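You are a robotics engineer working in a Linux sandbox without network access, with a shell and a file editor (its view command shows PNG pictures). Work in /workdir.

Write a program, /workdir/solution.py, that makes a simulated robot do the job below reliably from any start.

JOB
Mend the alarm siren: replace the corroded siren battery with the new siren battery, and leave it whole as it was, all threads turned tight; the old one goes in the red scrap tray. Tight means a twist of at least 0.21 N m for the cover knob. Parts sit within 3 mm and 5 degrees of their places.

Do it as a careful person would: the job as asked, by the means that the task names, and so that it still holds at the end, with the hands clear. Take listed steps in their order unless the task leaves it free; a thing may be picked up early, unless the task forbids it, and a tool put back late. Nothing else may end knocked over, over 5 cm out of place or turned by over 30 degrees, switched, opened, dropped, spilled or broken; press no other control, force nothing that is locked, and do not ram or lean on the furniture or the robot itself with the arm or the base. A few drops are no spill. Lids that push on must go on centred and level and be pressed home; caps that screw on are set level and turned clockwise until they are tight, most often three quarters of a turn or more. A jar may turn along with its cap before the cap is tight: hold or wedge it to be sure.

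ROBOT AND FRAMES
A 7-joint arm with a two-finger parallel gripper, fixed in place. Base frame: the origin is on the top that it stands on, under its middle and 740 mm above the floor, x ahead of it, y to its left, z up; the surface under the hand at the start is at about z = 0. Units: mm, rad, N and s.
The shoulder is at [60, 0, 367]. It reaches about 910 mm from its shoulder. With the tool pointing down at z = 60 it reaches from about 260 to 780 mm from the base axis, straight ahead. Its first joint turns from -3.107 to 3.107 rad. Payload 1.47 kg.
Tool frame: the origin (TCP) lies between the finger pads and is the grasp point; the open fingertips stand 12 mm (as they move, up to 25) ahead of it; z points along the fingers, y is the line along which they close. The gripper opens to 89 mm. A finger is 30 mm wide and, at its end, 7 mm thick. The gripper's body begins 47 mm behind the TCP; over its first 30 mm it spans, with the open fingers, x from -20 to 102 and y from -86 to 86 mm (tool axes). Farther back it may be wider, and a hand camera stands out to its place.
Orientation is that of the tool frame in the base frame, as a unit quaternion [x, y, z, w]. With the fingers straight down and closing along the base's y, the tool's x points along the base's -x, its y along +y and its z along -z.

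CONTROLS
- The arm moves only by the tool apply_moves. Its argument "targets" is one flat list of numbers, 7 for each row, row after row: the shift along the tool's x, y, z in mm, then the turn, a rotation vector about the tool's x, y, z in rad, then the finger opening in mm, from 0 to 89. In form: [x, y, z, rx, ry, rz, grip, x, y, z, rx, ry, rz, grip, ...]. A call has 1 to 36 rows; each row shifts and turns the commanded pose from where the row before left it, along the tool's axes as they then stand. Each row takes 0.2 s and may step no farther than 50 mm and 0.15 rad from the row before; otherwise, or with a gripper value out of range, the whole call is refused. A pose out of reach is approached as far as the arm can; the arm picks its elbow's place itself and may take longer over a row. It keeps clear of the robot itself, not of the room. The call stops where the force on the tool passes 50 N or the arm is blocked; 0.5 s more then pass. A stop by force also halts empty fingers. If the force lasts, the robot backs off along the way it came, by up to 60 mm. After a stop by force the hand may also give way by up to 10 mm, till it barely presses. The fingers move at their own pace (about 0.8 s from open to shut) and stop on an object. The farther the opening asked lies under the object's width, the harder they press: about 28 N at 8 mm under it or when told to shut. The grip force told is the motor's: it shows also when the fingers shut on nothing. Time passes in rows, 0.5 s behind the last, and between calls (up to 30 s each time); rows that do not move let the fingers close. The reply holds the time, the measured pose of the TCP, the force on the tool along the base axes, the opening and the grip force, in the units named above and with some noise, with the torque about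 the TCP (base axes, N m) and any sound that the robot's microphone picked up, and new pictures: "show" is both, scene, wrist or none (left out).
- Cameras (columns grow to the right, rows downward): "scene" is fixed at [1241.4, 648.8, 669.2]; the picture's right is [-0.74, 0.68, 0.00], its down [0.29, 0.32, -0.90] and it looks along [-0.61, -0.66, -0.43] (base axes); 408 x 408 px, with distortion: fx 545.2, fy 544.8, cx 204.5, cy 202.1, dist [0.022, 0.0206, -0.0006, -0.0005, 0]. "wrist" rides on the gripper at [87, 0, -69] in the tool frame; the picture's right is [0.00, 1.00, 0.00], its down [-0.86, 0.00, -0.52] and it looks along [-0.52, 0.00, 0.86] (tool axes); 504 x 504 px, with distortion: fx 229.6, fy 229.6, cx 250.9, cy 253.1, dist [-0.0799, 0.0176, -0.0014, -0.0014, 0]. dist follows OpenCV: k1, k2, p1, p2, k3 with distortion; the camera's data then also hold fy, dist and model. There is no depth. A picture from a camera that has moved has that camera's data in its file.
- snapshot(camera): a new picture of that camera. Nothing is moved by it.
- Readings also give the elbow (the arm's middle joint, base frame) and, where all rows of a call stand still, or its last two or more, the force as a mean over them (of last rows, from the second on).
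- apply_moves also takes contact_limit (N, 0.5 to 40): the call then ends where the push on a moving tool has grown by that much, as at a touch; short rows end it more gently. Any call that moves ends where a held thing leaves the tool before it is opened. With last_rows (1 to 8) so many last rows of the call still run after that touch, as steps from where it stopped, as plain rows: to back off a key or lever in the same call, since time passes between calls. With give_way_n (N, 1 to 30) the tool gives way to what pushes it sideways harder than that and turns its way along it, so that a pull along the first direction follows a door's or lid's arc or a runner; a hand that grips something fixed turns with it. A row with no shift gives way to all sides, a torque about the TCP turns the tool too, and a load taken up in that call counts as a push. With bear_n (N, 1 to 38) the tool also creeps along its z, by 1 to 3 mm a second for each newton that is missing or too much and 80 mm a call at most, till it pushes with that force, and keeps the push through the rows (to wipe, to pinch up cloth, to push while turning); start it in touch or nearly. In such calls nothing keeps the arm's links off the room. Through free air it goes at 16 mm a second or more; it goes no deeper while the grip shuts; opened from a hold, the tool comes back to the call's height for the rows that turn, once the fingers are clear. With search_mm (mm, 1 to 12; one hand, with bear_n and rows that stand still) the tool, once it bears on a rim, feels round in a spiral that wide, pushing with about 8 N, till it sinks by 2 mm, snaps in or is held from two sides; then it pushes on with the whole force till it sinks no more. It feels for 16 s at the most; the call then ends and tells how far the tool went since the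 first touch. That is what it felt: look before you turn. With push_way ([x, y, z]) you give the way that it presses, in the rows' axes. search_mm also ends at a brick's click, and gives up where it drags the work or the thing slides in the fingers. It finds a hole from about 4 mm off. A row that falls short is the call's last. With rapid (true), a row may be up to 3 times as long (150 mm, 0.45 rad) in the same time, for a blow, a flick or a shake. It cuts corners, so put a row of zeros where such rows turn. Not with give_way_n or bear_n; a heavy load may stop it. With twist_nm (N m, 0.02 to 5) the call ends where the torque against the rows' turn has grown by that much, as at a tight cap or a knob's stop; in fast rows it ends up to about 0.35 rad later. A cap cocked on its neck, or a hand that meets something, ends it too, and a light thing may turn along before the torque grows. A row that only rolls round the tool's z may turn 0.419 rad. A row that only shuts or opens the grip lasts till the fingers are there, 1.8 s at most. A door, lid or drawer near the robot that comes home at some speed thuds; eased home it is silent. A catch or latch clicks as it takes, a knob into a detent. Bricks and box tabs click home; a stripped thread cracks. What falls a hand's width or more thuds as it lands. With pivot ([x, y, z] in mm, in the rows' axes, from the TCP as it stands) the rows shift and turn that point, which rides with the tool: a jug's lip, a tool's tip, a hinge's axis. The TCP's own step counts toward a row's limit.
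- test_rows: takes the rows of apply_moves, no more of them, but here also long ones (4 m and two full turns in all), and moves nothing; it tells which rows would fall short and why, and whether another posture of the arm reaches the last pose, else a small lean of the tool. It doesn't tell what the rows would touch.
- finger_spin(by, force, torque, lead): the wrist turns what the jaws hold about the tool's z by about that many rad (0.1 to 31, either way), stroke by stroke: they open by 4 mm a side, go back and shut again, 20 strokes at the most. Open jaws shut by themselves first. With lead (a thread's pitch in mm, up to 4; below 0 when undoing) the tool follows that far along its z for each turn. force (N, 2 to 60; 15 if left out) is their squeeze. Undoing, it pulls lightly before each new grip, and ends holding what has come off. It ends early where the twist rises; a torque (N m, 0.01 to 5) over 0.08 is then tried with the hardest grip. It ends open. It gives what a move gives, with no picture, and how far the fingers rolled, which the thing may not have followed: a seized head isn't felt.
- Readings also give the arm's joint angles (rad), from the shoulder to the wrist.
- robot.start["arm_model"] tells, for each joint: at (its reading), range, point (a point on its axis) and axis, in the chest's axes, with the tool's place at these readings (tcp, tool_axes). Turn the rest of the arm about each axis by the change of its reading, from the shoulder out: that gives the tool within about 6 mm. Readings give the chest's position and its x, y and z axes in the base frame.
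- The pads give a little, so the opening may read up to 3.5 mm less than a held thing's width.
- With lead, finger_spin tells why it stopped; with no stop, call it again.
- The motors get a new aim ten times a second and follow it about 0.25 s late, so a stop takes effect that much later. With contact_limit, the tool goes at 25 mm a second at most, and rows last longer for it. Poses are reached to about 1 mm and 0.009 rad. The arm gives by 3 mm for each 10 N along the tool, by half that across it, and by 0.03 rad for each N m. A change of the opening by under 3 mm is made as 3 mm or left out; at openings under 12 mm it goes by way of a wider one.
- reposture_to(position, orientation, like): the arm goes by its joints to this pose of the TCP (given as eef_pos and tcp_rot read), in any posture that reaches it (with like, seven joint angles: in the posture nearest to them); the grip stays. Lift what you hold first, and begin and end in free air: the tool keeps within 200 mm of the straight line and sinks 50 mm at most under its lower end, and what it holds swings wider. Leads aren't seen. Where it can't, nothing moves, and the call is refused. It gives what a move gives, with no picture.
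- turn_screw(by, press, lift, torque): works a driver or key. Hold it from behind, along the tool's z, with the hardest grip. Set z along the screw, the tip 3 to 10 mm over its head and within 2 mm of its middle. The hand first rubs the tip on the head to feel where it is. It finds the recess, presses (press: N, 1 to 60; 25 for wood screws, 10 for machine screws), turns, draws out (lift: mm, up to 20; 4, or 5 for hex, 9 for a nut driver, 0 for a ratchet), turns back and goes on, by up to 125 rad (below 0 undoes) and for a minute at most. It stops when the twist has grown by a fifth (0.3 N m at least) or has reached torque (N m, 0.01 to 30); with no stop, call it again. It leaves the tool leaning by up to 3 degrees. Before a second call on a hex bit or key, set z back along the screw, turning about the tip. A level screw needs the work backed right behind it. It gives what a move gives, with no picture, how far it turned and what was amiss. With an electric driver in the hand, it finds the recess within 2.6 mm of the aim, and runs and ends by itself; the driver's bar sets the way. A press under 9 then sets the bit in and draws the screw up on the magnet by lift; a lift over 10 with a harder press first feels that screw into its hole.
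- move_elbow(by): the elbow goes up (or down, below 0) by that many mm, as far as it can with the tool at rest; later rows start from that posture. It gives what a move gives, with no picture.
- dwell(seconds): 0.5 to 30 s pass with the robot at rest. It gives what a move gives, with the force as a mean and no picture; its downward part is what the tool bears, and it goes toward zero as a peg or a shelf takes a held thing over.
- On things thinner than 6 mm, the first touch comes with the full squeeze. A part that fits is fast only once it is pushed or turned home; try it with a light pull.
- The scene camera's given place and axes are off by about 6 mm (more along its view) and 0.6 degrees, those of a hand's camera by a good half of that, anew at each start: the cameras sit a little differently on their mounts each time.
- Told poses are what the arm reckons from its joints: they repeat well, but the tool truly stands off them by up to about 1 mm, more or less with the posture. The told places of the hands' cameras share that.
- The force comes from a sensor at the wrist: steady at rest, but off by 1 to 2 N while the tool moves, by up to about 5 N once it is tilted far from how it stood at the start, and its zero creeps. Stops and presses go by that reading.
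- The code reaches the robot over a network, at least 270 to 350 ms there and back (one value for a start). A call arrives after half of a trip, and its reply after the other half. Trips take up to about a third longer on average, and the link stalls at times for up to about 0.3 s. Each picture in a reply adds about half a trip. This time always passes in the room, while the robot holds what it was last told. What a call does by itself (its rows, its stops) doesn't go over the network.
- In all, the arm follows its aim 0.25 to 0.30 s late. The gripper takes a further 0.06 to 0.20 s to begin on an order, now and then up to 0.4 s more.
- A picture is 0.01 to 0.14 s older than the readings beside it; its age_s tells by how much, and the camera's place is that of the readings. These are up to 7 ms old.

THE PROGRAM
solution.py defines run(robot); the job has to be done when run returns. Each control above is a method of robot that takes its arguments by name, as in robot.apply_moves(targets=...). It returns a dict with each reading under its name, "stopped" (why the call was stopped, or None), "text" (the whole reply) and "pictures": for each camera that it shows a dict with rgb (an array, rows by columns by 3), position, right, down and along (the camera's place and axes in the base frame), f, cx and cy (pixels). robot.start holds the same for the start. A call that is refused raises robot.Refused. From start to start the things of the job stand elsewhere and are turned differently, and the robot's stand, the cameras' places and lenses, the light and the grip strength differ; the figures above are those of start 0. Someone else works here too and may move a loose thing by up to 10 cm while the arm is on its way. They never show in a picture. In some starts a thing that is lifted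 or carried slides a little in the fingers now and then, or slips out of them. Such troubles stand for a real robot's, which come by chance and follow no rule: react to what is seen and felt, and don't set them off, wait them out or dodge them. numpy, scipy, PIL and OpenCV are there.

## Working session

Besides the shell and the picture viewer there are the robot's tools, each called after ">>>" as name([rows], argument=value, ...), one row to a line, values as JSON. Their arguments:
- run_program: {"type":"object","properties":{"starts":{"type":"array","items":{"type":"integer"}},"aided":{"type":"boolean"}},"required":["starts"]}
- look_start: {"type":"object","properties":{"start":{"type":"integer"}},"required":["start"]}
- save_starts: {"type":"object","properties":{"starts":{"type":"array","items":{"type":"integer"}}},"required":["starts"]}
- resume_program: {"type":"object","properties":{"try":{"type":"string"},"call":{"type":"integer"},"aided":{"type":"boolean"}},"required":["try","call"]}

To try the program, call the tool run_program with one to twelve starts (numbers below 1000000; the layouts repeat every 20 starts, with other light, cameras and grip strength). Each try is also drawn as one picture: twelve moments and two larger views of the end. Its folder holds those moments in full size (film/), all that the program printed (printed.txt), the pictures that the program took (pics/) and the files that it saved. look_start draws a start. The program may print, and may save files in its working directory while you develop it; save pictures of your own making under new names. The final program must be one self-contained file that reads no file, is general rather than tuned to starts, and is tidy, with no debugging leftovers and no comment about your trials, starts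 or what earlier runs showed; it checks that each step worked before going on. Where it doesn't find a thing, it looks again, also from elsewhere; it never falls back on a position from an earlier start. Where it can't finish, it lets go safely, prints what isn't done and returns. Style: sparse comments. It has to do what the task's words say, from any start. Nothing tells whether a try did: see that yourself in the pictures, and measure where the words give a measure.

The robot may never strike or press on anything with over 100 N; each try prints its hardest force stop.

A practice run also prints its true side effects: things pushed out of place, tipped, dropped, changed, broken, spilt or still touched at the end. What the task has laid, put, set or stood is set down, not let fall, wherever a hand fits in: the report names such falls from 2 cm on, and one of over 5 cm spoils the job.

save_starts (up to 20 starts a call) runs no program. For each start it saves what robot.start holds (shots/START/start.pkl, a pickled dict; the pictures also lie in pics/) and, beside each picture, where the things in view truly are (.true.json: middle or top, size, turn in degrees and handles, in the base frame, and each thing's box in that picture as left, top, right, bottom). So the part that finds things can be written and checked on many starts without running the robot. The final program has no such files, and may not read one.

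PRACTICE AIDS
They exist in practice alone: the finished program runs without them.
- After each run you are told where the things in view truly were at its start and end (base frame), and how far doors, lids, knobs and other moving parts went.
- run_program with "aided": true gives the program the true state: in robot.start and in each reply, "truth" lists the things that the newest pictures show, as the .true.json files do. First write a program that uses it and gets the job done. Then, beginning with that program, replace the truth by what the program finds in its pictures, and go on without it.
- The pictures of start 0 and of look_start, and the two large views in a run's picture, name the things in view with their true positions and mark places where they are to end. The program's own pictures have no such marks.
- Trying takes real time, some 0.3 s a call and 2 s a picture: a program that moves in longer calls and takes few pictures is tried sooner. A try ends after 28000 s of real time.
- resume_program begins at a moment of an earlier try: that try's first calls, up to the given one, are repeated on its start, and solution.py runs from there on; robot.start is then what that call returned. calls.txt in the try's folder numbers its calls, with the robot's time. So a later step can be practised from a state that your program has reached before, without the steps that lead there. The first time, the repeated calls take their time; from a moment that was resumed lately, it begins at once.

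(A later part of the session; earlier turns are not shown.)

View /tmp/last_views.png

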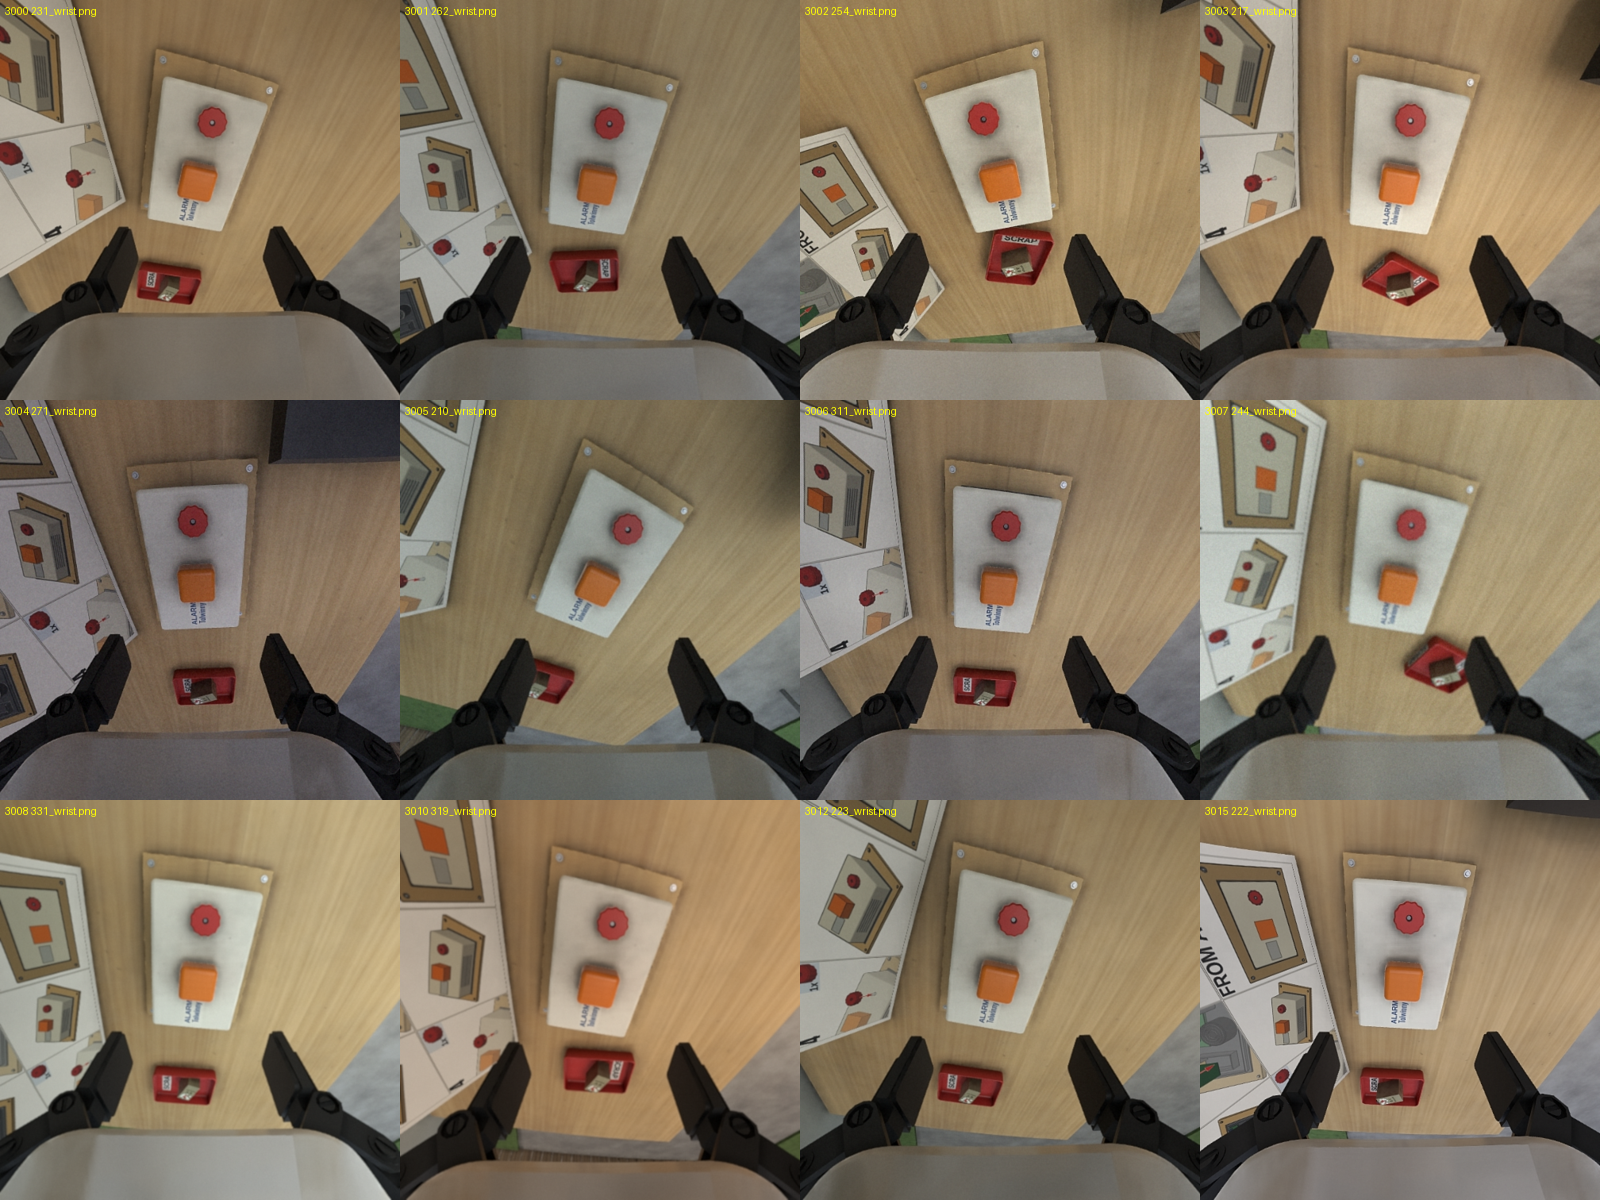

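View /workdir/runs/041_start3010/film.png

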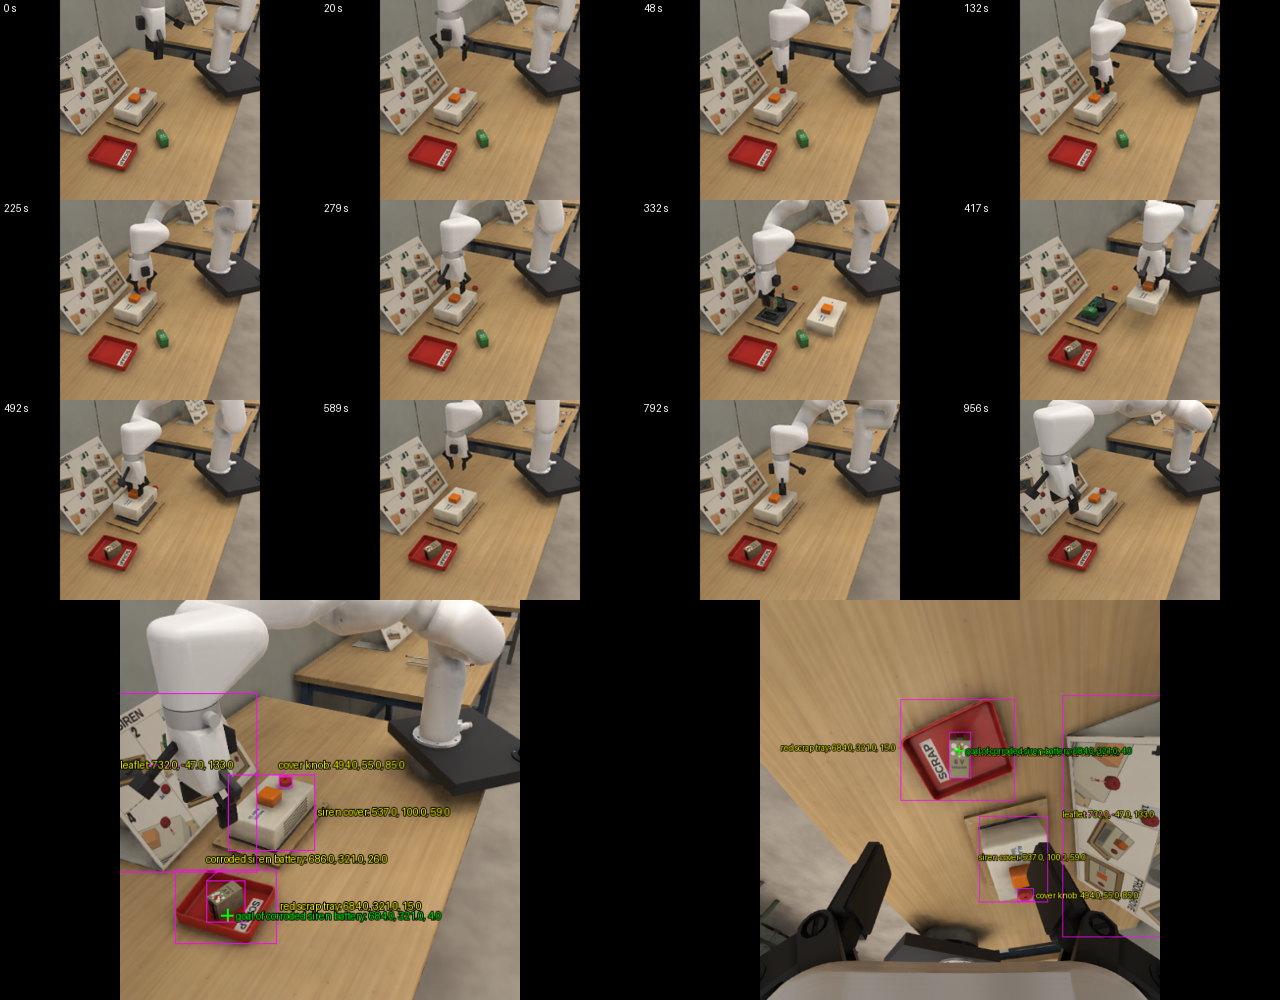

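View /workdir/runs/041_start3008/film.png

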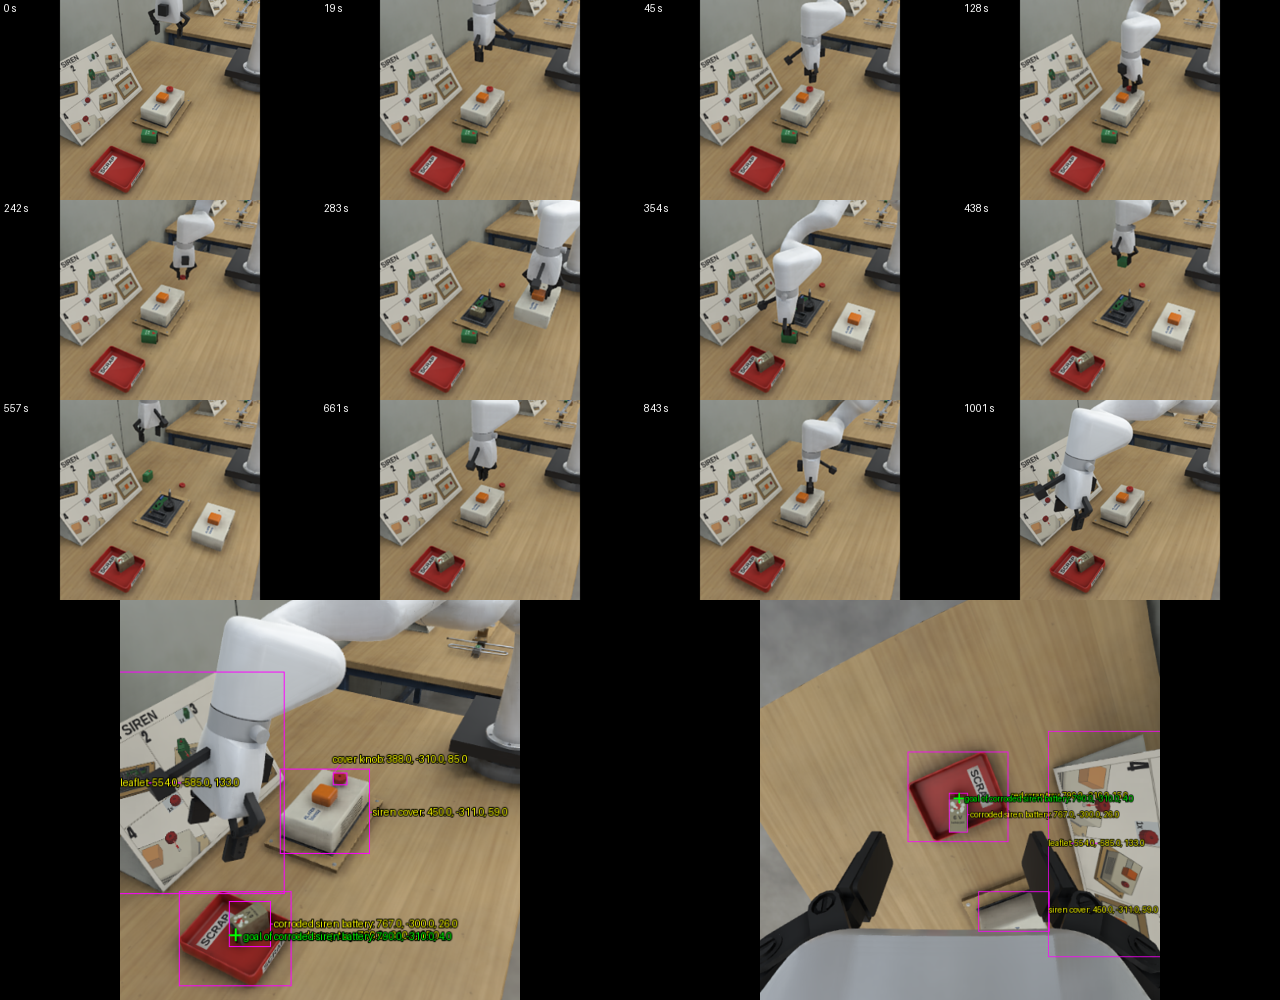

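```bash
cd /workdir; sed -n 1,470p solution.py
```

```text
"""Replaces the siren's battery: knob off, cover off, swap, cover on, knob tight.

Lengths are in mm and angles in rad. A pose is a 4 x 4 matrix. The siren's frame lies on the table
under the middle of the cover, with x toward the knob.
"""
import math
from functools import cached_property

import cv2
import numpy as np
from scipy.optimize import least_squares
from scipy.spatial.transform import Rotation

TRIES = 6
SNUG, TIGHT = 0.3, 0.5
PITCH = 1.0
DIP, RISE = 0.49, 1.0  # how far the hand may lean over the table, with its camera down or up
OPEN, PLAY = 89.0, 21.0
SLIDE = 27.0  # a thing that has slid farther than this has left the fingers
WRIST = (247.0, 76.0)  # the wrist's centre lies this far behind and beside the TCP
WRIST_REACH = 635.0
BODY_EDGE = (27.0, 0.0, -41.0)
WOOD_RGB = np.array([178.0, 151.0, 108.0])
FINGERS_DOWN = np.diag([1.0, -1.0, -1.0, 1.0])


class Trouble(Exception):
    """A step that could not be done."""


class Hitch(Trouble):
    """An attempt that failed but can be repeated."""


def wrap(angle):
    return (angle + math.pi) % (2 * math.pi) - math.pi


def circle(count):
    return np.arange(count) * 2 * math.pi / count


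def pose(at=(0, 0, 0), turn=(0, 0, 0)):
    T = np.eye(4)
    T[:3, :3] = cv2.Rodrigues(np.array(turn, float))[0]
    T[:3, 3] = at
    return T


def flat(x, y, z=0.0, yaw=0.0):
    return pose((x, y, z), (0, 0, yaw))


def hang(at, yaw, lean=(0, 0, 0)):
    """Tool pose with the fingers down and x along yaw, then leant by a level rotation vector."""
    return pose(at, lean) @ flat(0, 0, 0, yaw) @ FINGERS_DOWN


def yaw_and_lean(T):
    axis = np.cross([0, 0, -1.0], T[:3, 2])
    sine = np.linalg.norm(axis)
    lean = axis / max(sine, 1e-9) * math.atan2(sine, -T[2, 2])
    x = pose(turn=-lean)[:3, :3] @ T[:3, 0]
    return math.atan2(x[1], x[0]), lean


def yaw_of(T):
    return math.atan2(T[1, 0], T[0, 0])


def tilt_of(T):
    return math.acos(np.clip(T[2, 2], -1, 1))


def rotvec(T):
    return Rotation.from_matrix(T[:3, :3]).as_rotvec()


def carry(T, points):
    return np.asarray(points, float) @ T[:3, :3].T + T[:3, 3]


def inv(T):
    return np.linalg.inv(T)


def at_height(T, z):
    T = T.copy()
    T[2, 3] = z
    return T


def raised(T, by):
    return at_height(T, T[2, 3] + by)


def turned(T, count):
    return [T @ flat(0, 0, 0, yaw) for yaw in circle(count)]


def apart(A, B):
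    return float(np.linalg.norm(A[:2, 3] - B[:2, 3]))


def drum(radius, z0, z1, x=0.0, y=0.0):
    return np.array([(x + radius * math.cos(a), y + radius * math.sin(a), z) for a in circle(24) for z in {z0, z1}])


def slab(half_x, half_y, z0, z1, corner=0.0):
    """A box with rounded upright edges."""
    angles = np.linspace(0, math.pi / 2, 5 if corner else 1)
    return np.array([(sx * (half_x - corner + corner * math.cos(a)), sy * (half_y - corner + corner * math.sin(a)), z)
                     for a in angles for sx in (1, -1) for sy in (1, -1) for z in {z0, z1}])


def pillow(half_x, half_y, z0, z1, corner):
    """A box with rounded upright and top edges."""
    layers = [slab(half_x, half_y, z0, z0, corner)]
    for a in np.linspace(0, math.pi / 2, 4):
        less, z = corner * (1 - math.cos(a)), z1 - corner * (1 - math.sin(a))
        layers.append(slab(half_x - less, half_y - less, z, z, corner - less + 0.01))
    return np.vstack(layers)


def grid(xs, ys, z):
    return np.array([(x, y, z) for x in xs for y in ys], float)


def tip_reach(width):
    return float(np.interp(width, (0, 15, 32, 46, 60, 75, 89), (25.5, 25.5, 24.8, 23.4, 21.3, 17.6, 12.4)))


def hand_points(width):
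    """The underside of the fingers, the body and the camera, in the tool's frame."""
    half, tip, across = width / 2, tip_reach(width), (-15, 0, 15)
    return np.vstack([grid(across, (-half - 8, -half, half, half + 8), tip),
                      grid(across, (-half - 16, half + 16), tip - 22),
                      grid(across, (-half - 30, half + 30), tip - 38),
                      grid((-20, 0, 20), np.linspace(-86, 86, 13), -44),
                      grid(np.linspace(-40, 110, 11), (-30, -15, 0, 15, 30), -47)])


WRIST_UNDERSIDE = np.vstack([grid((x,), (-50, 0, 50), z)
                             for x, z in ((-50, -100), (-60, -160), (-125, -215), (-125, -280))])


class Part:
    """A convex piece of one colour. The lowest band of its outline may be too vague to fit."""

    def __init__(self, colour, corners, vague=0.0):
        self.colour, self.corners, self.vague = colour, corners, vague

    def moved(self, T):
        return Part(self.colour, carry(T, self.corners), self.vague)


def shades(rgb):
    """Redness over green, greenness over blue (both as logarithms) and brightness."""
    log = np.log(np.maximum(rgb, 0) + 4)
    return log[..., 0] - log[..., 1], log[..., 1] - log[..., 2], rgb.max(-1)


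COLOURS = {
    "wood": lambda a, b, v: (a > 0.085) & (a < 0.29) & (b > 0.19) & (b < 0.62) & (v > 70),
    "white": lambda a, b, v: (a > -0.08) & (a < 0.11) & (b > -0.05) & (b < 0.21) & (v > 95),
    "orange": lambda a, b, v: (a > 0.36) & (b > 0.42) & (b > 0.55 * a) & (v > 45),
    "red": lambda a, b, v: (a > 0.5) & (b < np.where(v < 80, 0.85, 0.45) * a) & (v > 30),
    "reddish": lambda a, b, v: (a > 0.36) & (v > 30),
    "green": lambda a, b, v: (a < -0.1) & (b > 0.1) & (v > 25),
    "olive": lambda a, b, v: (a > -0.08) & (a < 0.1) & (b > 0.13) & (b < 0.7) & (v > 45),
    "brass": lambda a, b, v: (a > 0) & (a < 0.75) & (b > 0.7) & (v > 45),
    "black": lambda a, b, v: v < 62,
    "steel": lambda a, b, v: (abs(a) < 0.11) & (b < 0.13) & (v > 80),
}


def is_colour(name, rgb):
    return COLOURS[name](*shades(rgb))


class Camera:
    """Brightness and colour balance of a camera, and how it really sits on its mount."""

    def __init__(self, picture, tool=None):
        axes = np.column_stack([picture["right"], picture["down"], picture["along"]])
        told = pose(picture["position"], Rotation.from_matrix(axes).as_rotvec())
        self.mount = told if tool is None else inv(tool) @ told
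        self.gain = np.ones(3, np.float32)
        self.balance([picture["rgb"]])

    def balance(self, images):
        pixels = np.vstack([cv2.blur(rgb, (5, 5))[::4, ::4].reshape(-1, 3) for rgb in images]).astype(np.float32)
        a, b, v = shades(pixels)
        wood = pixels[(a > 0.04) & (a < 0.34) & (b > 0.2) & (b < 0.52) & (v > 70)]
        if len(wood) > 200:
            self.gain = (WOOD_RGB / np.median(wood, 0)).astype(np.float32)


class View:
    def __init__(self, picture, camera, tool=None, width=None):
        self.camera, self.tool, self.width = camera, tool, width
        self.raw = picture["rgb"]
        self.focal = np.array([picture["f"], picture.get("fy", picture["f"])])
        self.centre = np.array([picture["cx"], picture["cy"]])
        self.dist = np.array(picture.get("dist", np.zeros(5)), float)
        self.masks = {}
        self.clear = self.unblocked()

    @cached_property
    def rgb(self):
        return cv2.GaussianBlur(self.raw.astype(np.float32), (0, 0), 0.6) * self.camera.gain

    @property
    def eye(self):
        return self.camera.mount if self.tool is None else self.tool @ self.camera.mount

    def plane(self, points):
        local = carry(inv(self.eye), points)
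        return local[..., :2] / np.maximum(local[..., 2:], 1e-3)

    def project(self, points):
        xy = self.plane(points)
        xy = xy / np.maximum(1, np.linalg.norm(xy, axis=-1, keepdims=True) / 3)
        x, y = xy[..., 0], xy[..., 1]
        k1, k2, p1, p2, k3 = self.dist
        r = x * x + y * y
        radial = 1 + r * (k1 + r * (k2 + r * k3))
        bent = np.stack([x * radial + 2 * p1 * x * y + p2 * (r + 2 * x * x),
                         y * radial + p1 * (r + 2 * y * y) + 2 * p2 * x * y], -1)
        return bent * self.focal + self.centre

    def ground(self, pixel, z):
        """Where a pixel's ray meets the level z, or None."""
        matrix = np.array([[self.focal[0], 0, self.centre[0]], [0, self.focal[1], self.centre[1]], [0, 0, 1]])
        xy = cv2.undistortPoints(np.array([[pixel]], float), matrix, self.dist)[0, 0]
        ray, origin = self.eye[:3, :3] @ [*xy, 1], self.eye[:3, 3]
        return origin + ray * (z - origin[2]) / ray[2] if ray[2] < -0.12 and origin[2] > z else None

    def paint(self, image, points, value):
        hull = cv2.convexHull(self.project(points).astype(np.float32))
        cv2.fillConvexPoly(image, np.round(hull * 16).astype(np.int32), value, shift=4)

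    def unblocked(self):
        """The pixels that the hand itself does not hide."""
        clear = np.zeros(self.raw.shape[:2], np.uint8)
        clear[2:-2, 2:-2] = 1
        if self.tool is not None:
            half, tip = self.width / 2, tip_reach(self.width)
            for side in (1, -1):
                pad = [(x, side * (half + y), tip + z) for x in (-16, 16)
                       for y, z in ((-1, 1), (9, 1), (16, -22), (20, -62), (-1, -62))]
                link = [(x, side * y, z) for x in (-18, 18) for y, z in
                        ((half + 2, tip - 38), (half + 26, tip - 34), (half + 52, -44), (90, -75), (8, -75))]
                self.paint(clear, carry(self.tool, pad), 0)
                self.paint(clear, carry(self.tool, link), 0)
            clear[int(self.project(carry(self.tool, BODY_EDGE))[1]):] = 0
        return clear

    def mask(self, colour):
        if colour not in self.masks:
            self.masks[colour] = is_colour(colour, self.rgb).astype(np.uint8) & self.clear
        return self.masks[colour]

    def at(self, image, pixels):
        size = np.array(image.shape[1::-1])
        index = np.clip(np.round(pixels), 0, size - 1).astype(int)
        return image[index[..., 1], index[..., 0]]

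    def blobs(self, colour):
        """Middle and area of each patch of a colour."""
        mask = cv2.morphologyEx(self.mask(colour), cv2.MORPH_CLOSE, np.ones((3, 3), np.uint8))
        _, _, stats, middles = cv2.connectedComponentsWithStats(mask)
        return [(m, s[cv2.CC_STAT_AREA]) for m, s in zip(middles[1:], stats[1:]) if s[cv2.CC_STAT_AREA] >= 8]

    def area(self, points):
        return cv2.contourArea(cv2.convexHull(self.project(points).astype(np.float32)))

    def outline(self, T, corners, spacing):
        """Points on a convex part's outline (in its own frame), their pixels and outward normals."""
        ring = cv2.convexHull(self.plane(carry(T, corners)).astype(np.float32), returnPoints=False)[:, 0]
        loop = corners[np.append(ring, ring[0])]
        pixels = self.project(carry(T, loop))
        run = np.append(0, np.cumsum(np.linalg.norm(np.diff(pixels, axis=0), axis=1)))
        marks = np.linspace(0, run[-1], int(np.clip(run[-1] / spacing, 12, 160)), endpoint=False)
        points, ahead, behind = (np.column_stack([np.interp((marks + shift) % run[-1], run, c) for c in loop.T])
                                 for shift in (0, 0.7, -0.7))
        here = self.project(carry(T, points))
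        along = self.project(carry(T, ahead)) - self.project(carry(T, behind))
        normals = along[:, ::-1] * [1, -1] / np.maximum(np.linalg.norm(along, axis=1, keepdims=True), 1e-9)
        return points, here, normals * np.sign(np.sum(normals * (here - here.mean(0))))

    def fill(self, T, part):
        """The share of a part's expected patch that has its colour, less that share just outside it."""
        _, pixels, normals = self.outline(T, part.corners, 6.0)
        middle, mask = pixels.mean(0), self.mask(part.colour)
        inside = np.vstack([middle + f * (pixels - middle) for f in (0.35, 0.65, 0.85)])
        outside = middle + 1.12 * (pixels - middle) + 1.5 * normals
        inner, outer = (self.at(mask, points).sum() / max(self.at(self.clear, points).sum(), len(points) / 3)
                        for points in (inside, outside))
        return inner - outer

    def edges(self, T, part, span):
        """Looks across the expected outline for where the part's colour ends."""
        points, pixels, normals = self.outline(T, part.corners, 3.0)
        steps = np.arange(-span - 3, span + 3.01, 0.5)
        line = (pixels[:, None] + normals[:, None] * steps[:, None]).astype(np.float32)
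        rgb = cv2.remap(self.rgb, line[..., 0], line[..., 1], cv2.INTER_LINEAR)
        clear = self.at(self.clear, line) > 0
        sharp = carry(T, points)[:, 2] >= carry(T, part.corners)[:, 2].min() + part.vague - 0.01
        count = len(steps) - 12

        def shifted(array, by):
            return array[:, 6 + by:6 + by + count]

        inner = is_colour(part.colour, (shifted(rgb, -3) + shifted(rgb, -4) + shifted(rgb, -5)) / 3)
        outer = is_colour(part.colour, (shifted(rgb, 3) + shifted(rgb, 4) + shifted(rgb, 5)) / 3)
        seen = shifted(clear, -4) & shifted(clear, 3) & sharp[:, None]
        slope = np.linalg.norm(shifted(rgb, 1) - shifted(rgb, -1), axis=-1)
        peak = np.zeros_like(seen)
        peak[:, 1:-1] = (slope[:, 1:-1] >= slope[:, :-2]) & (slope[:, 1:-1] > slope[:, 2:])
        offsets = steps[6:-6]
        worth = (inner & ~outer & seen & peak) * np.sqrt(slope) / (1 + (offsets / (span + 1)) ** 2)
        rows = np.flatnonzero(worth.max(1) > 1.5)
        best = worth[rows].argmax(1)
        left, top, right = (slope[rows, best + k] for k in (-1, 0, 1))
        found = offsets[best] + 0.25 * (left - right) / np.minimum(left - 2 * top + right, -1e-6)
        visible = int(seen[:, count // 2].sum())
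        return points[rows], pixels[rows] + normals[rows] * found[:, None], normals[rows], visible


class Thing:
    """A model, searched for by its first part. Its frame lies in the middle of its underside.

    The marks tell its ends apart. Its grips are poses of the tool in that frame.
    """

    def __init__(self, name, parts, marks=(), in_hand=None, turns=36, grip_height=0.0, grips=2):
        self.name, self.parts, self.marks, self.in_hand, self.turns = name, parts, marks, in_hand or parts, turns
        self.round = turns == 1
        self.gripped = np.vstack([part.corners for part in (parts[0], *marks)])
        self.corners = np.vstack([self.gripped] + [part.corners for part in parts])
        self.middle = (parts[0].corners.min(0) + parts[0].corners.max(0)) / 2
        self.radius = np.linalg.norm(self.corners[:, :2], axis=1).max()
        self.grips = [hang((0, 0, grip_height), yaw) @ pose((shift, 0, 0))
                      for shift in ((0, -6, 6) if self.radius < 25 else (0,))
                      for yaw in circle(24 if self.round else grips)]
        self.underside = grid(*(np.linspace(-h, h, int(h / 7) + 2) for h in self.corners.max(0)[:2]), 0)
        self.upright, self.postures = self, [self]

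    def span(self, grip):
        return float(np.ptp(self.gripped @ grip[:3, 1]))


class Toppled(Thing):
    """A thing turned by yaw and then fallen toward x. Tipping its x side up undoes the fall."""

    def __init__(self, thing, yaw, fall):
        T = pose(turn=(0, fall, 0)) @ flat(0, 0, 0, yaw)
        corners = carry(T, thing.corners)
        low, high = corners.min(0), corners.max(0)
        T = pose(-np.append((low + high)[:2] / 2, low[2])) @ T
        height = high[2] - low[2]
        super().__init__(thing.name, [thing.parts[0].moved(T)], [mark.moved(T) for mark in thing.marks],
                         turns=1 if thing.round and fall > 3 else 36, grip_height=max(height - 1, 27), grips=4)
        self.upright = thing

    @cached_property
    def tipping_grip(self):
        """The deepest grip whose fingertips clear the table both before and after the tipping."""
        before, after = (-carry(T, self.corners - self.middle)[:, 2].min() for T in (pose(), TIPPED))
        depth, x = np.linalg.solve([[math.cos(DIP), -math.sin(DIP)], [math.cos(RISE), math.sin(RISE)]],
                                   [before - 2 - 15 * math.sin(DIP), after - 15 * math.sin(RISE)])
        tip = tip_reach(self.span(self.grips[0]))
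        return hang(self.middle, 0, (0, DIP, 0)) @ pose((-x, 0, depth - tip))


QUARTER = math.pi / 2
TIPPED = pose((110, 0, 0), (0, -DIP - RISE, 0))
PACK = slab(29.2, 15.15, 0, 44)
ARROW = Part("reddish", np.array([(12.4, -6.8, 44), (12.4, 6.8, 44), (27.2, 0, 44)]))
CONTACTS = Part("brass", np.array([(32.7, y, z) for y in (-4, 4) for z in (3, 15)]))
OLD = Thing("corroded battery", [Part("olive", PACK, 17)], [ARROW], grip_height=43)
NEW = Thing("new battery", [Part("green", PACK, 17), ARROW], [ARROW, CONTACTS], [Part("green", PACK), ARROW],
            grip_height=43)
KNOB = Thing("cover knob", [Part("red", drum(15.5, 6, 17), 6), Part("black", drum(3, 18.1, 18.1))],
             [Part("brass", drum(7, 0, 6))], turns=1, grip_height=26.5)
COVER = Thing("siren cover", [Part("orange", pillow(21.4, 21.4, 60, 86, 4.5), 18).moved(flat(-10, 0)),
                              Part("white", pillow(94.4, 59.4, 0, 60, 2.2), 52)], grip_height=86)
TRAY = Thing("scrap tray", [Part("red", slab(60, 74.8, 0, 29.3, 9.5), 20)])
OLD.postures += [Toppled(OLD, yaw, QUARTER) for yaw in (0, QUARTER)]
NEW.postures += [Toppled(NEW, yaw, QUARTER) for yaw in circle(4)] + [Toppled(NEW, QUARTER, math.pi)]
KNOB.postures += [Toppled(KNOB, 0, fall) for fall in (QUARTER, math.pi)]

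TRAY_FLOOR = 4.0
COVER_SEAT, HOLDER = flat(0, 0, 16), flat(-55, -0.6, 16, QUARTER)
KNOB_SEAT, KNOB_START = flat(62, 0, 76), flat(62, 0, 82)
SCREWS = [Part("steel", drum(4.24, 14, 14, x, y)) for x in (-113.9, 113.9) for y in (-73.9, 73.9)]
SIREN = Thing("siren", [part.moved(COVER_SEAT) for part in COVER.parts]
              + [part.moved(KNOB_SEAT) for part in KNOB.parts] + SCREWS)
BASE_SHAPES = [slab(124, 84, 0, 14), slab(95, 60, 14, 45), drum(8, 14, 88, 62)]


LIKELY, SURE = 0.45, 0.55
SLIDING = np.array([30, 30, 0, 0, 0, 0.0])
RESTING = np.array([30, 30, 0, 0, 0, 1.0])
LOOSE = np.array([30, 30, 30, 0.2, 0.2, 1.0])
IN_HAND = np.array([0.4, 0.5, 4, 0, 0, 0.005])


def refine(views, T, parts, slack, spans=(6, 3, 2), about=None, camera=None):
    """Fits a pose to the edges in the views. Slack is how far each of its six values may stray.

    With a camera, the place of that camera on its mount is fitted as well.
    """
    about = pose(carry(T, parts[0].corners).mean(0)) if about is None else about
    slack = np.append(slack, np.array([4, 4, 4, 0.01, 0.01, 0.01]) * (camera is not None))
    free, local, mount = np.flatnonzero(slack), inv(about) @ T, camera and camera.mount

    def placed(u):
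        change = np.zeros(12)
        change[free] = u * slack[free]
        if camera is not None:
            camera.mount = mount @ pose(change[6:9], change[9:])
        return about @ pose(change[:3], change[3:6]) @ local

    def misses(u, found):
        now = placed(u)
        return np.concatenate([u] + [np.sum((view.project(carry(now, points)) - pixels) * normals, 1)
                                     for view, points, pixels, normals in found])

    u = np.zeros(len(free))
    for span in spans:
        now = placed(u)
        found = [(view, *map(np.vstack, zip(*(view.edges(now, part, span)[:3] for part in parts)))) for view in views]
        u = least_squares(misses, u, args=(found,), loss="soft_l1", f_scale=0.4, max_nfev=10).x
    return placed(u)


def match(views, T, parts):
    """The share of a model's outline, as far as it is in sight, that lies on edges of its colours."""
    hits = visible = 0
    for view in views:
        for part in parts:
            points, pixels, _, count = view.edges(T, part, 2)
            hits += np.sum(np.linalg.norm(view.project(carry(T, points)) - pixels, axis=1) < 1.5)
            visible += count
    return hits / max(visible, 12)


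def filled(views, T, parts):
    return float(np.mean([view.fill(T, part) for view in views for part in parts]))


def agreement(views, T, thing):
    """How well a thing's key colour fills its patch in the two views that show it best."""
    return np.mean(sorted(view.fill(T, thing.parts[0]) for view in views)[-2:])


def marked(views, thing, T):
    """How plainly a thing's marks show where they should. A mark underneath counts as faintly seen."""
    return sum(0.3 if mark.corners[:, 2].max() < 10 else max(view.fill(T, mark) for view in views)
               for mark in thing.marks)


def spun(T, thing, yaw):
    return T @ flat(*thing.middle, yaw) @ pose(-thing.middle)


def facing(views, thing, T):
    """The same place, with the thing's ends the way that its marks show."""
```

```bash
cd /workdir; sed -n 470,900p solution.py
```

```text
    """The same place, with the thing's ends the way that its marks show."""
    other = spun(T, thing, math.pi)
    return other if marked(views, thing, other) > marked(views, thing, T) + 0.1 else T


def spots(views, thing, levels, allowed):
    """Where the thing's key colour shows in about the right size; those that the views agree on come first."""
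    key = thing.parts[0]
    blobs = [view.blobs(key.colour) for view in views]

    def vote(view, patches, at):
        size = max(view.area(key.corners - thing.middle + at), 1.0)
        return max((math.exp(-np.sum((view.project(at) - pixel) ** 2) / (0.2 * size) - math.log(area / size) ** 2)
                    for pixel, area in patches), default=0.0)

    found = []
    for view, patches in zip(views, blobs):
        for pixel, area in patches:
            for level in levels:
                at = view.ground(pixel, level + thing.middle[2])
                if at is not None and allowed(at) and vote(view, [(pixel, area)], at) > 0.15:
                    found.append((sum(vote(v, p, at) for v, p in zip(views, blobs)), at))
    kept = []
    for _, at in sorted(found, key=lambda entry: -entry[0]):
        if all(np.linalg.norm(at - other) > 25 for other in kept):
            kept.append(at)
    return kept[:5]


def nudged(views, T, thing):
    """A rough pose, shifted and turned step by step wherever that covers the key colour better."""
    best = filled(views, T, thing.parts[:1])
    for size in (8, -8, 8, -8, 8, -8, 4, -4, 4, -4):
        for *shift, yaw in np.diag([1, 1, 1.5, 0.02]) * size:
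            other = pose(shift) @ spun(T, thing, yaw)
            score = filled(views, other, thing.parts[:1])
            if score > best:
                T, best = other, score
    return T


def locate(views, thing, levels=(0,), slack=RESTING, allowed=lambda at: np.linalg.norm(at) < 1000):
    """The thing's likeliest pose and how well that matches, with no idea of its place beforehand."""
    fits = []
    for at in spots(views, thing, levels, allowed):
        guesses = [flat(*at, yaw) @ pose(-thing.middle) for yaw in circle(thing.turns)]
        guesses.sort(key=lambda T: -filled(views, T, thing.parts[:3]))
        guesses = guesses[:3]
        if slack is LOOSE:
            guesses[1:] = [nudged(views, spun(guesses[0], thing, yaw), thing) for yaw in (0, QUARTER)]
        fits += [refine(views, guess, thing.parts, slack, (8, 5, 3, 2)) for guess in guesses]
    if not fits:
        return None, 0.0
    best = max(fits, key=lambda T: match(views, T, thing.parts) + 0.5 * agreement(views, T, thing))
    return facing(views, thing, best), match(views, best, thing.parts)


def settled(views, thing, T):
    """The plainest pose that matches about as well: level on the table, level higher up, or as it is."""
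    x, y, z = carry(T, thing.middle)
    score = match(views, T, thing.parts)
    for height in (thing.middle[2], z):
        level = refine(views, flat(x, y, height, yaw_of(T)) @ pose(-thing.middle), thing.parts, RESTING, (3, 2))
        if match(views, level, thing.parts) > score - 0.08:
            return level
    return T


def identify(views, thing, allowed):
    """The posture and pose of a thing that may have fallen, or None."""
    finds = []
    for lying in thing.postures:
        T, _ = locate(views, lying, range(0, 90, 8), LOOSE, allowed)
        if T is None or not allowed(T[:3, 3]):
            continue
        T = settled(views, lying, T)
        score, fill = match(views, T, lying.parts[:1]), agreement(views, T, lying)
        if score > LIKELY and fill > 0.4:
            odd = 0.5 * tilt_of(T) + 0.15 * (abs(T[2, 3]) > 1)
            finds.append((score + fill + 0.5 * marked(views, lying, T) - odd, lying, T))
    return max(finds, key=lambda find: find[0])[1:] if finds else None


class Bench:
    """A map of the table: where it is bare, and how high things stand on it."""

    CELL, REACH = 4.0, 1000.0

    def __init__(self, views, shapes):
        axis = np.arange(-self.REACH, self.REACH, self.CELL)
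        self.points = np.dstack([*np.meshgrid(axis, axis), np.zeros((len(axis), len(axis)))])
        votes = np.zeros(self.points.shape[:2])
        for view in views:
            clear = view.clear.copy()
            for shape in shapes:
                view.paint(clear, shape, 0)
            wood = cv2.morphologyEx(view.mask("wood"), cv2.MORPH_OPEN, np.ones((5, 5), np.uint8))
            votes += view.at(clear * (2.5 * wood - 1.5), view.project(self.points))
        bare = ((votes > 0) | (self.widened(self.painted(shapes), 14) > 0)).astype(np.uint8)
        for change in (cv2.MORPH_OPEN, cv2.MORPH_CLOSE):
            bare = cv2.morphologyEx(bare, change, np.ones((7, 7), np.uint8))
        _, labels = cv2.connectedComponents(bare)
        middle = shapes[0].mean(0)
        strange = labels != self.at(labels, middle)
        self.off_table = self.distance(strange)
        # Whatever is neither table nor a known thing is taken to rise steeply from the edge that faces the siren.
        away = (self.points - middle) / np.linalg.norm(self.points - middle, axis=-1, keepdims=True)
        behind = [self.at(strange, self.points - step * away) for step in np.arange(0, 165, self.CELL)]
        self.others = (1.7 * self.CELL * np.logical_and.accumulate(behind).sum(0)).astype(np.float32)

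    def cells(self, points):
        return np.clip(np.round((points[..., :2] + self.REACH) / self.CELL), 0, len(self.points) - 1).astype(np.int32)

    def at(self, image, points):
        cells = self.cells(points)
        return image[cells[..., 1], cells[..., 0]]

    def distance(self, region):
        return self.CELL * cv2.distanceTransform(region.astype(np.uint8), cv2.DIST_L2, 5)

    def painted(self, shapes):
        heights = np.zeros(self.points.shape[:2], np.float32)
        for shape in sorted(shapes, key=lambda s: s[:, 2].max()):
            cv2.fillConvexPoly(heights, cv2.convexHull(self.cells(shape)), float(shape[:, 2].max()))
        return heights

    def widened(self, heights, margin):
        size = 2 * round(margin / self.CELL) + 1
        return cv2.dilate(heights, cv2.getStructuringElement(cv2.MORPH_ELLIPSE, (size, size)))

    def heights(self, shapes, margin=0):
        return self.widened(np.maximum(self.painted(shapes), self.others), margin)

    def slopes(self, shapes):
        """Heights that fall off over the first few mm beside each thing."""
        return np.mean([self.heights(shapes, margin) for margin in (0, 4, 8)], 0)

    def depth(self, heights, points):
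        """How far the points reach into what stands on the table; below zero, how far above it they stay."""
        return float(np.max(self.at(heights, points) - points[:, 2]))


class Arm:
    """Turns poses into rows and keeps track of the commanded pose, which rows count from."""

    def __init__(self, robot):
        self.robot = robot
        start = robot.start
        self.shoulder = np.add(start["chest position"], start["arm_model"]["point"][1])
        self.read(start)
        self.aim = self.tool.copy()
        self.grip = OPEN

    def read(self, reply):
        self.reply = reply
        self.tool = pose(reply["eef_pos"], Rotation.from_quat(reply["tcp_rot"]).as_rotvec())
        self.force = np.array(reply.get("mean force", reply["force"]))
        self.width = reply["gripper_width"]
        self.joints = reply["joint angles"]
        self.stopped = reply["stopped"] or ""

    def bearing(self, at):
        return math.atan2(at[1] - self.shoulder[1], at[0] - self.shoulder[0])

    def radius(self, at):
        return np.linalg.norm(at[..., :2] - self.shoulder[:2], axis=-1)

    def wrist_turn(self, at, yaw):
        """The wrist's turn from the middle of its range, which ends short of half a turn."""
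        return wrap(yaw - self.bearing(at))

    def nearest_easy(self, at):
        """The nearest point that is neither close to the base nor at full stretch."""
        radius = self.radius(at)
        return self.shoulder + (at - self.shoulder) * np.clip(radius, 280, 660) / radius

    def lean_for(self, at):
        """The least outward lean that brings a point within reach."""
        for lean in np.arange(0, 0.9, 0.02):
            s, c = math.sin(lean), math.cos(lean)
            out = self.radius(at) - WRIST[0] * s - WRIST[1] * c
            up = at[2] + WRIST[0] * c - WRIST[1] * s - self.shoulder[2]
            if math.hypot(out, up) < WRIST_REACH:
                break
        b = self.bearing(at)
        return lean * np.array([math.sin(b), -math.cos(b), 0])

    def leant(self, T):
        """A pose, leant about its TCP as far as the arm's reach asks."""
        return pose(T[:3, 3], self.lean_for(T[:3, 3])) @ pose(turn=rotvec(T))

    def over(self, at, z, yaw):
        return self.leant(hang((at[0], at[1], z), yaw))

    def path(self, goal, step):
        a, b = self.aim[:3, 3], goal[:3, 3]
        (yaw_a, lean_a), (yaw_b, lean_b) = yaw_and_lean(self.aim), yaw_and_lean(goal)
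        turn = wrap(yaw_b - yaw_a)
        joint = self.joints[6]
        ends = wrap(self.wrist_turn(a, yaw_a) + joint) - joint + turn - wrap(self.bearing(b) - self.bearing(a))
        if abs(ends) > math.pi and abs(turn) > 0.1:
            turn -= math.copysign(2 * math.pi, ends)
        count = max(1, math.ceil(np.linalg.norm(b - a) / step),
                    math.ceil((abs(turn) + np.linalg.norm(lean_b - lean_a)) / 0.14))
        return [hang(a + f * (b - a), yaw_a + f * turn, lean_a + f * (lean_b - lean_a))
                for f in np.arange(1, count + 1) / count]

    def send(self, poses, **options):
        rows = []
        for T in poses:
            change = inv(self.aim) @ T
            rows += [*change[:3, 3], *rotvec(change), self.grip]
            self.aim = T
        self.read(self.robot.apply_moves(targets=[float(v) for v in rows], **options))

    def move(self, goal, grip=None, step=45.0, **options):
        """Goes straight to a pose. False if something stopped the tool on the way."""
        if grip is not None:
            self.grip = grip
        origin = self.aim[:3, 3]
        poses = self.path(goal, step)
        for first in range(0, len(poses), 36):
            self.send(poses[first:first + 36], **options)
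            if self.stopped:
                break
        if self.stopped:
            way = goal[:3, 3] - origin
            way = way / max(np.linalg.norm(way), 1e-6)
            self.aim = pose(origin + way * ((self.tool[:3, 3] - origin) @ way), rotvec(goal))
        miss = inv(self.aim) @ self.tool
        far = np.linalg.norm(miss[:3, 3]) > 2 or np.linalg.norm(rotvec(miss)) > 0.02
        if far or "now the measured" in self.stopped:
            self.aim = self.tool.copy()
        elif not self.stopped:
            self.aim = self.aim @ pose(0.35 * miss[:3, 3], 0.35 * rotvec(miss))
        return not self.stopped

    def reach(self, goal, within=0.5, **options):
        """Moves, then corrects what the joints' play left over."""
        clear = self.move(goal, **options)
        for _ in range(3):
            miss = self.tool[:3, 3] - goal[:3, 3]
            if not clear or self.stopped or np.linalg.norm(miss[:2]) < within or np.linalg.norm(miss) > 10:
                break
            self.send([pose(-0.9 * miss) @ self.aim])
            self.aim = pose(self.tool[:3, 3], rotvec(self.aim))
        return not self.stopped

    def mind_elbow(self):
        """Raises the elbow if it has drifted sideways, where the first joint runs out."""
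        bearing = self.bearing(self.tool[:3, 3])
        if abs(np.subtract(self.reply["elbow"], self.shoulder) @ (-math.sin(bearing), math.cos(bearing), 0)) > 90:
            self.read(self.robot.move_elbow(by=400))

    def twisted(self, limit):
        """Whether the shoulder or the wrist has rolled over, which leaves the joints little room."""
        return abs(self.joints[0]) > 2.9 or max(abs(self.joints[2]), abs(self.joints[4])) > limit

    def untwist(self):
        """Goes back to the usual posture, high up where the upper arm stands upright."""
        bearing = self.bearing(self.tool[:3, 3])
        rest = hang(carry(flat(*self.shoulder, bearing), (460, 0, 0)), bearing)
        if self.to_height(rest[2, 3]) and self.move(rest):
            try:
                self.read(self.robot.reposture_to(position=rest[:3, 3].tolist(), like=[bearing, 0, 0, 2, 0, 1.1, 0],
                                                  orientation=Rotation.from_matrix(rest[:3, :3]).as_quat().tolist()))
            except self.robot.Refused:
                return
            self.aim = self.tool.copy()

    def to_height(self, z, **options):
        return self.move(at_height(self.aim, z), **options)

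    def fingers(self, opening):
        self.grip = opening
        self.send([self.aim])

    def picture(self):
        self.send([self.aim], show="wrist")
        return self.reply["pictures"]["wrist"]

    def feel_in(self):
        """Bears down and feels round for the opening."""
        self.send([self.aim] * 4, bear_n=6, search_mm=3)
        self.aim = self.tool.copy()

    def spin(self, **options):
        self.read(self.robot.finger_spin(**options))
        self.aim = self.tool.copy()
        self.grip = 0.0 if self.reply["finger_force"] > 5 else self.width


class Worker:
    """Finds, takes, carries and sets down things, and keeps track of where they are."""

    def __init__(self, robot):
        self.arm = Arm(robot)
        self.camera = Camera(robot.start["pictures"]["wrist"], self.arm.tool)
        self.siren = self.bench = None
        self.place = {}
        self.faint = set()
        self.held = self.hold = None
        self.span = 0.0
        self.blocked, self.bumps = [], 0

    def lying(self, thing):
        """The model of a thing in the posture that it has now."""
        return next((other for other in self.place if other.upright is thing.upright), None)

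    def shapes(self, without=None):
        return [carry(self.siren, shape) for shape in BASE_SHAPES] + [
            carry(T, part.corners) for thing, T in self.place.items()
            if thing not in (without, self.held) for part in thing.parts]

    def view(self):
        picture = self.arm.picture()
        return View(picture, self.camera, self.arm.tool, self.arm.width)

    def view_past_load(self):
        view = self.view()
        for part in self.held.parts if self.held else []:
            for x in (-4, 4):
                view.paint(view.clear, carry(self.arm.tool @ pose((x, 0, 2)) @ self.hold, part.corners * 1.08), 0)
        return view

    def go(self, goal, **options):
        clear = self.arm.move(goal, step=25 if self.held else 45, **options)
        self.check_grip()
        if not clear:
            self.blocked.append(self.arm.tool)
            self.bumps += "passed its limit" in self.arm.stopped
            raise (Hitch if self.bumps < 3 else Trouble)("the hand met something on its way")

    def safe_level(self, poses, opening):
        """The height at which the hand and its load clear all that stands under these poses."""
        points = hand_points(opening)
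        if self.held:
            points = np.vstack([points, carry(self.hold, self.held.underside) + (0, 0, 8)])
        heights = self.bench.heights(self.shapes(), 16)
        return 20 + 10 * len(self.blocked) + max(T[2, 3] + self.bench.depth(heights, carry(T, points)) for T in poses)

    def cross(self, goal, grip):
        """Goes up and across to a pose, or to a safe height over it."""
        arm = self.arm
        level = self.safe_level([arm.aim] + arm.path(goal, 10), max(arm.width, grip or 0)) if self.bench else 0
        if level > arm.aim[2, 3] + 3:
            self.go(at_height(arm.aim, level), contact_limit=12)
        self.go(at_height(goal, max(level, goal[2, 3])), grip=grip)
        arm.mind_elbow()

    def travel(self, goal, grip=None):
        arm = self.arm
        if arm.joints[5] < 0:
            # A wrist that is bent back would roll over if it turned before it was straight.
            self.cross(arm.over(arm.aim[:3, 3], arm.aim[2, 3], yaw_and_lean(arm.aim)[0]), None)
        self.cross(goal, grip)
        if arm.twisted(2.9 if self.held else 1.6):
            arm.untwist()
            self.cross(goal, grip)
        if arm.aim[2, 3] > goal[2, 3] + 1.5:
            self.go(goal, contact_limit=6)

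    def look_around(self, centres, height, aside=0.0):
        """Four views, with the wrist a quarter turn farther for each. From aside they show a thing's flanks."""
        arm = self.arm
        turns = np.radians([135, 45, -45, -135])
        if arm.joints[6] > 0:
            turns = turns[::-1]
        views = []
        for k, turn in enumerate(turns):
            centre = centres[k % len(centres)]
            at = arm.nearest_easy(carry(flat(*centre, arm.bearing(centre) + turn), (aside, 0, 0)))
            goal = arm.over(at, height, arm.bearing(at) + turn)
            if self.bench:
                goal = arm.over(at, max(height, self.safe_level([goal], OPEN)), arm.bearing(at) + turn)
            self.travel(goal, None if self.held else OPEN)
            views.append(self.view_past_load())
        return views

    def on_bench(self, thing):
        """A test that tells places on the table from those where a mere picture of the thing seems to be."""
        return lambda at: self.bench.at(self.bench.off_table, at) < thing.radius + 3

    def follow(self, thing, view):
        """Renews a thing's place from a view that shows it about where it was."""
        T = refine([view], self.place[thing], thing.parts, SLIDING if thing.round else RESTING, (8, 5, 3, 2))
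        if match([view], T, thing.parts) > SURE and view.fill(T, thing.parts[0]) > 0.3:
            self.place[thing] = T
            return True
        return thing in self.faint and view.fill(self.place[thing], thing.parts[0]) > 0.12

    def find(self, thing):
        """Looks around where a thing was, then all over the bench, and closely at what it comes upon."""
        was = self.place.pop(self.lying(thing), None)
        near = 105 + thing.radius
        stations = [] if was is None else [(was[:3, 3], was[2, 3] + near)]
        stations += [(carry(self.siren, (x, y, 0)), 290) for x, y in ((0, 0), (-200, -150), (0, -220), (200, -100))]
        for centre, height in stations:
            found = identify(self.look_around([centre], height, 55), thing, self.on_bench(thing))
            if found and (height == 290 or apart(found[1], was) > 50):
                at = found[1][:3, 3]
                views = self.look_around([at], at[2] + near, 55)
                found = identify(views, thing, lambda other: np.linalg.norm(other - at) < near / 2)
            if found:
                self.place[found[0]] = found[1]
                return
        raise Trouble(f"the {thing.name} is nowhere to be seen")

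    def search(self, thing):
        """Finds a thing anew. If it has not moved at all, less is asked of single views from now on."""
        expected = self.place[thing]
        self.find(thing.upright)
        if thing not in self.place:
            raise Hitch(f"the {thing.name} has tipped over")
        if apart(expected, self.place[thing]) < 4:
            self.faint.add(thing)

    def see(self, thing, view):
        """Brings a thing's place up to date, and tells whether it was still about there."""
        if self.follow(thing, view):
            self.place[thing] = facing([view], thing, self.place[thing])
            return True
        T, score = locate([view], thing, allowed=self.on_bench(thing))
        if score > 0.8 and (not thing.marks or marked([view], thing, T) > 0.2):
            self.place[thing] = T
        else:
            self.search(thing)
        return False

    def unmoved(self, thing):
        """Whether a thing is still where it was, seen from so close that much of it is hidden."""
```

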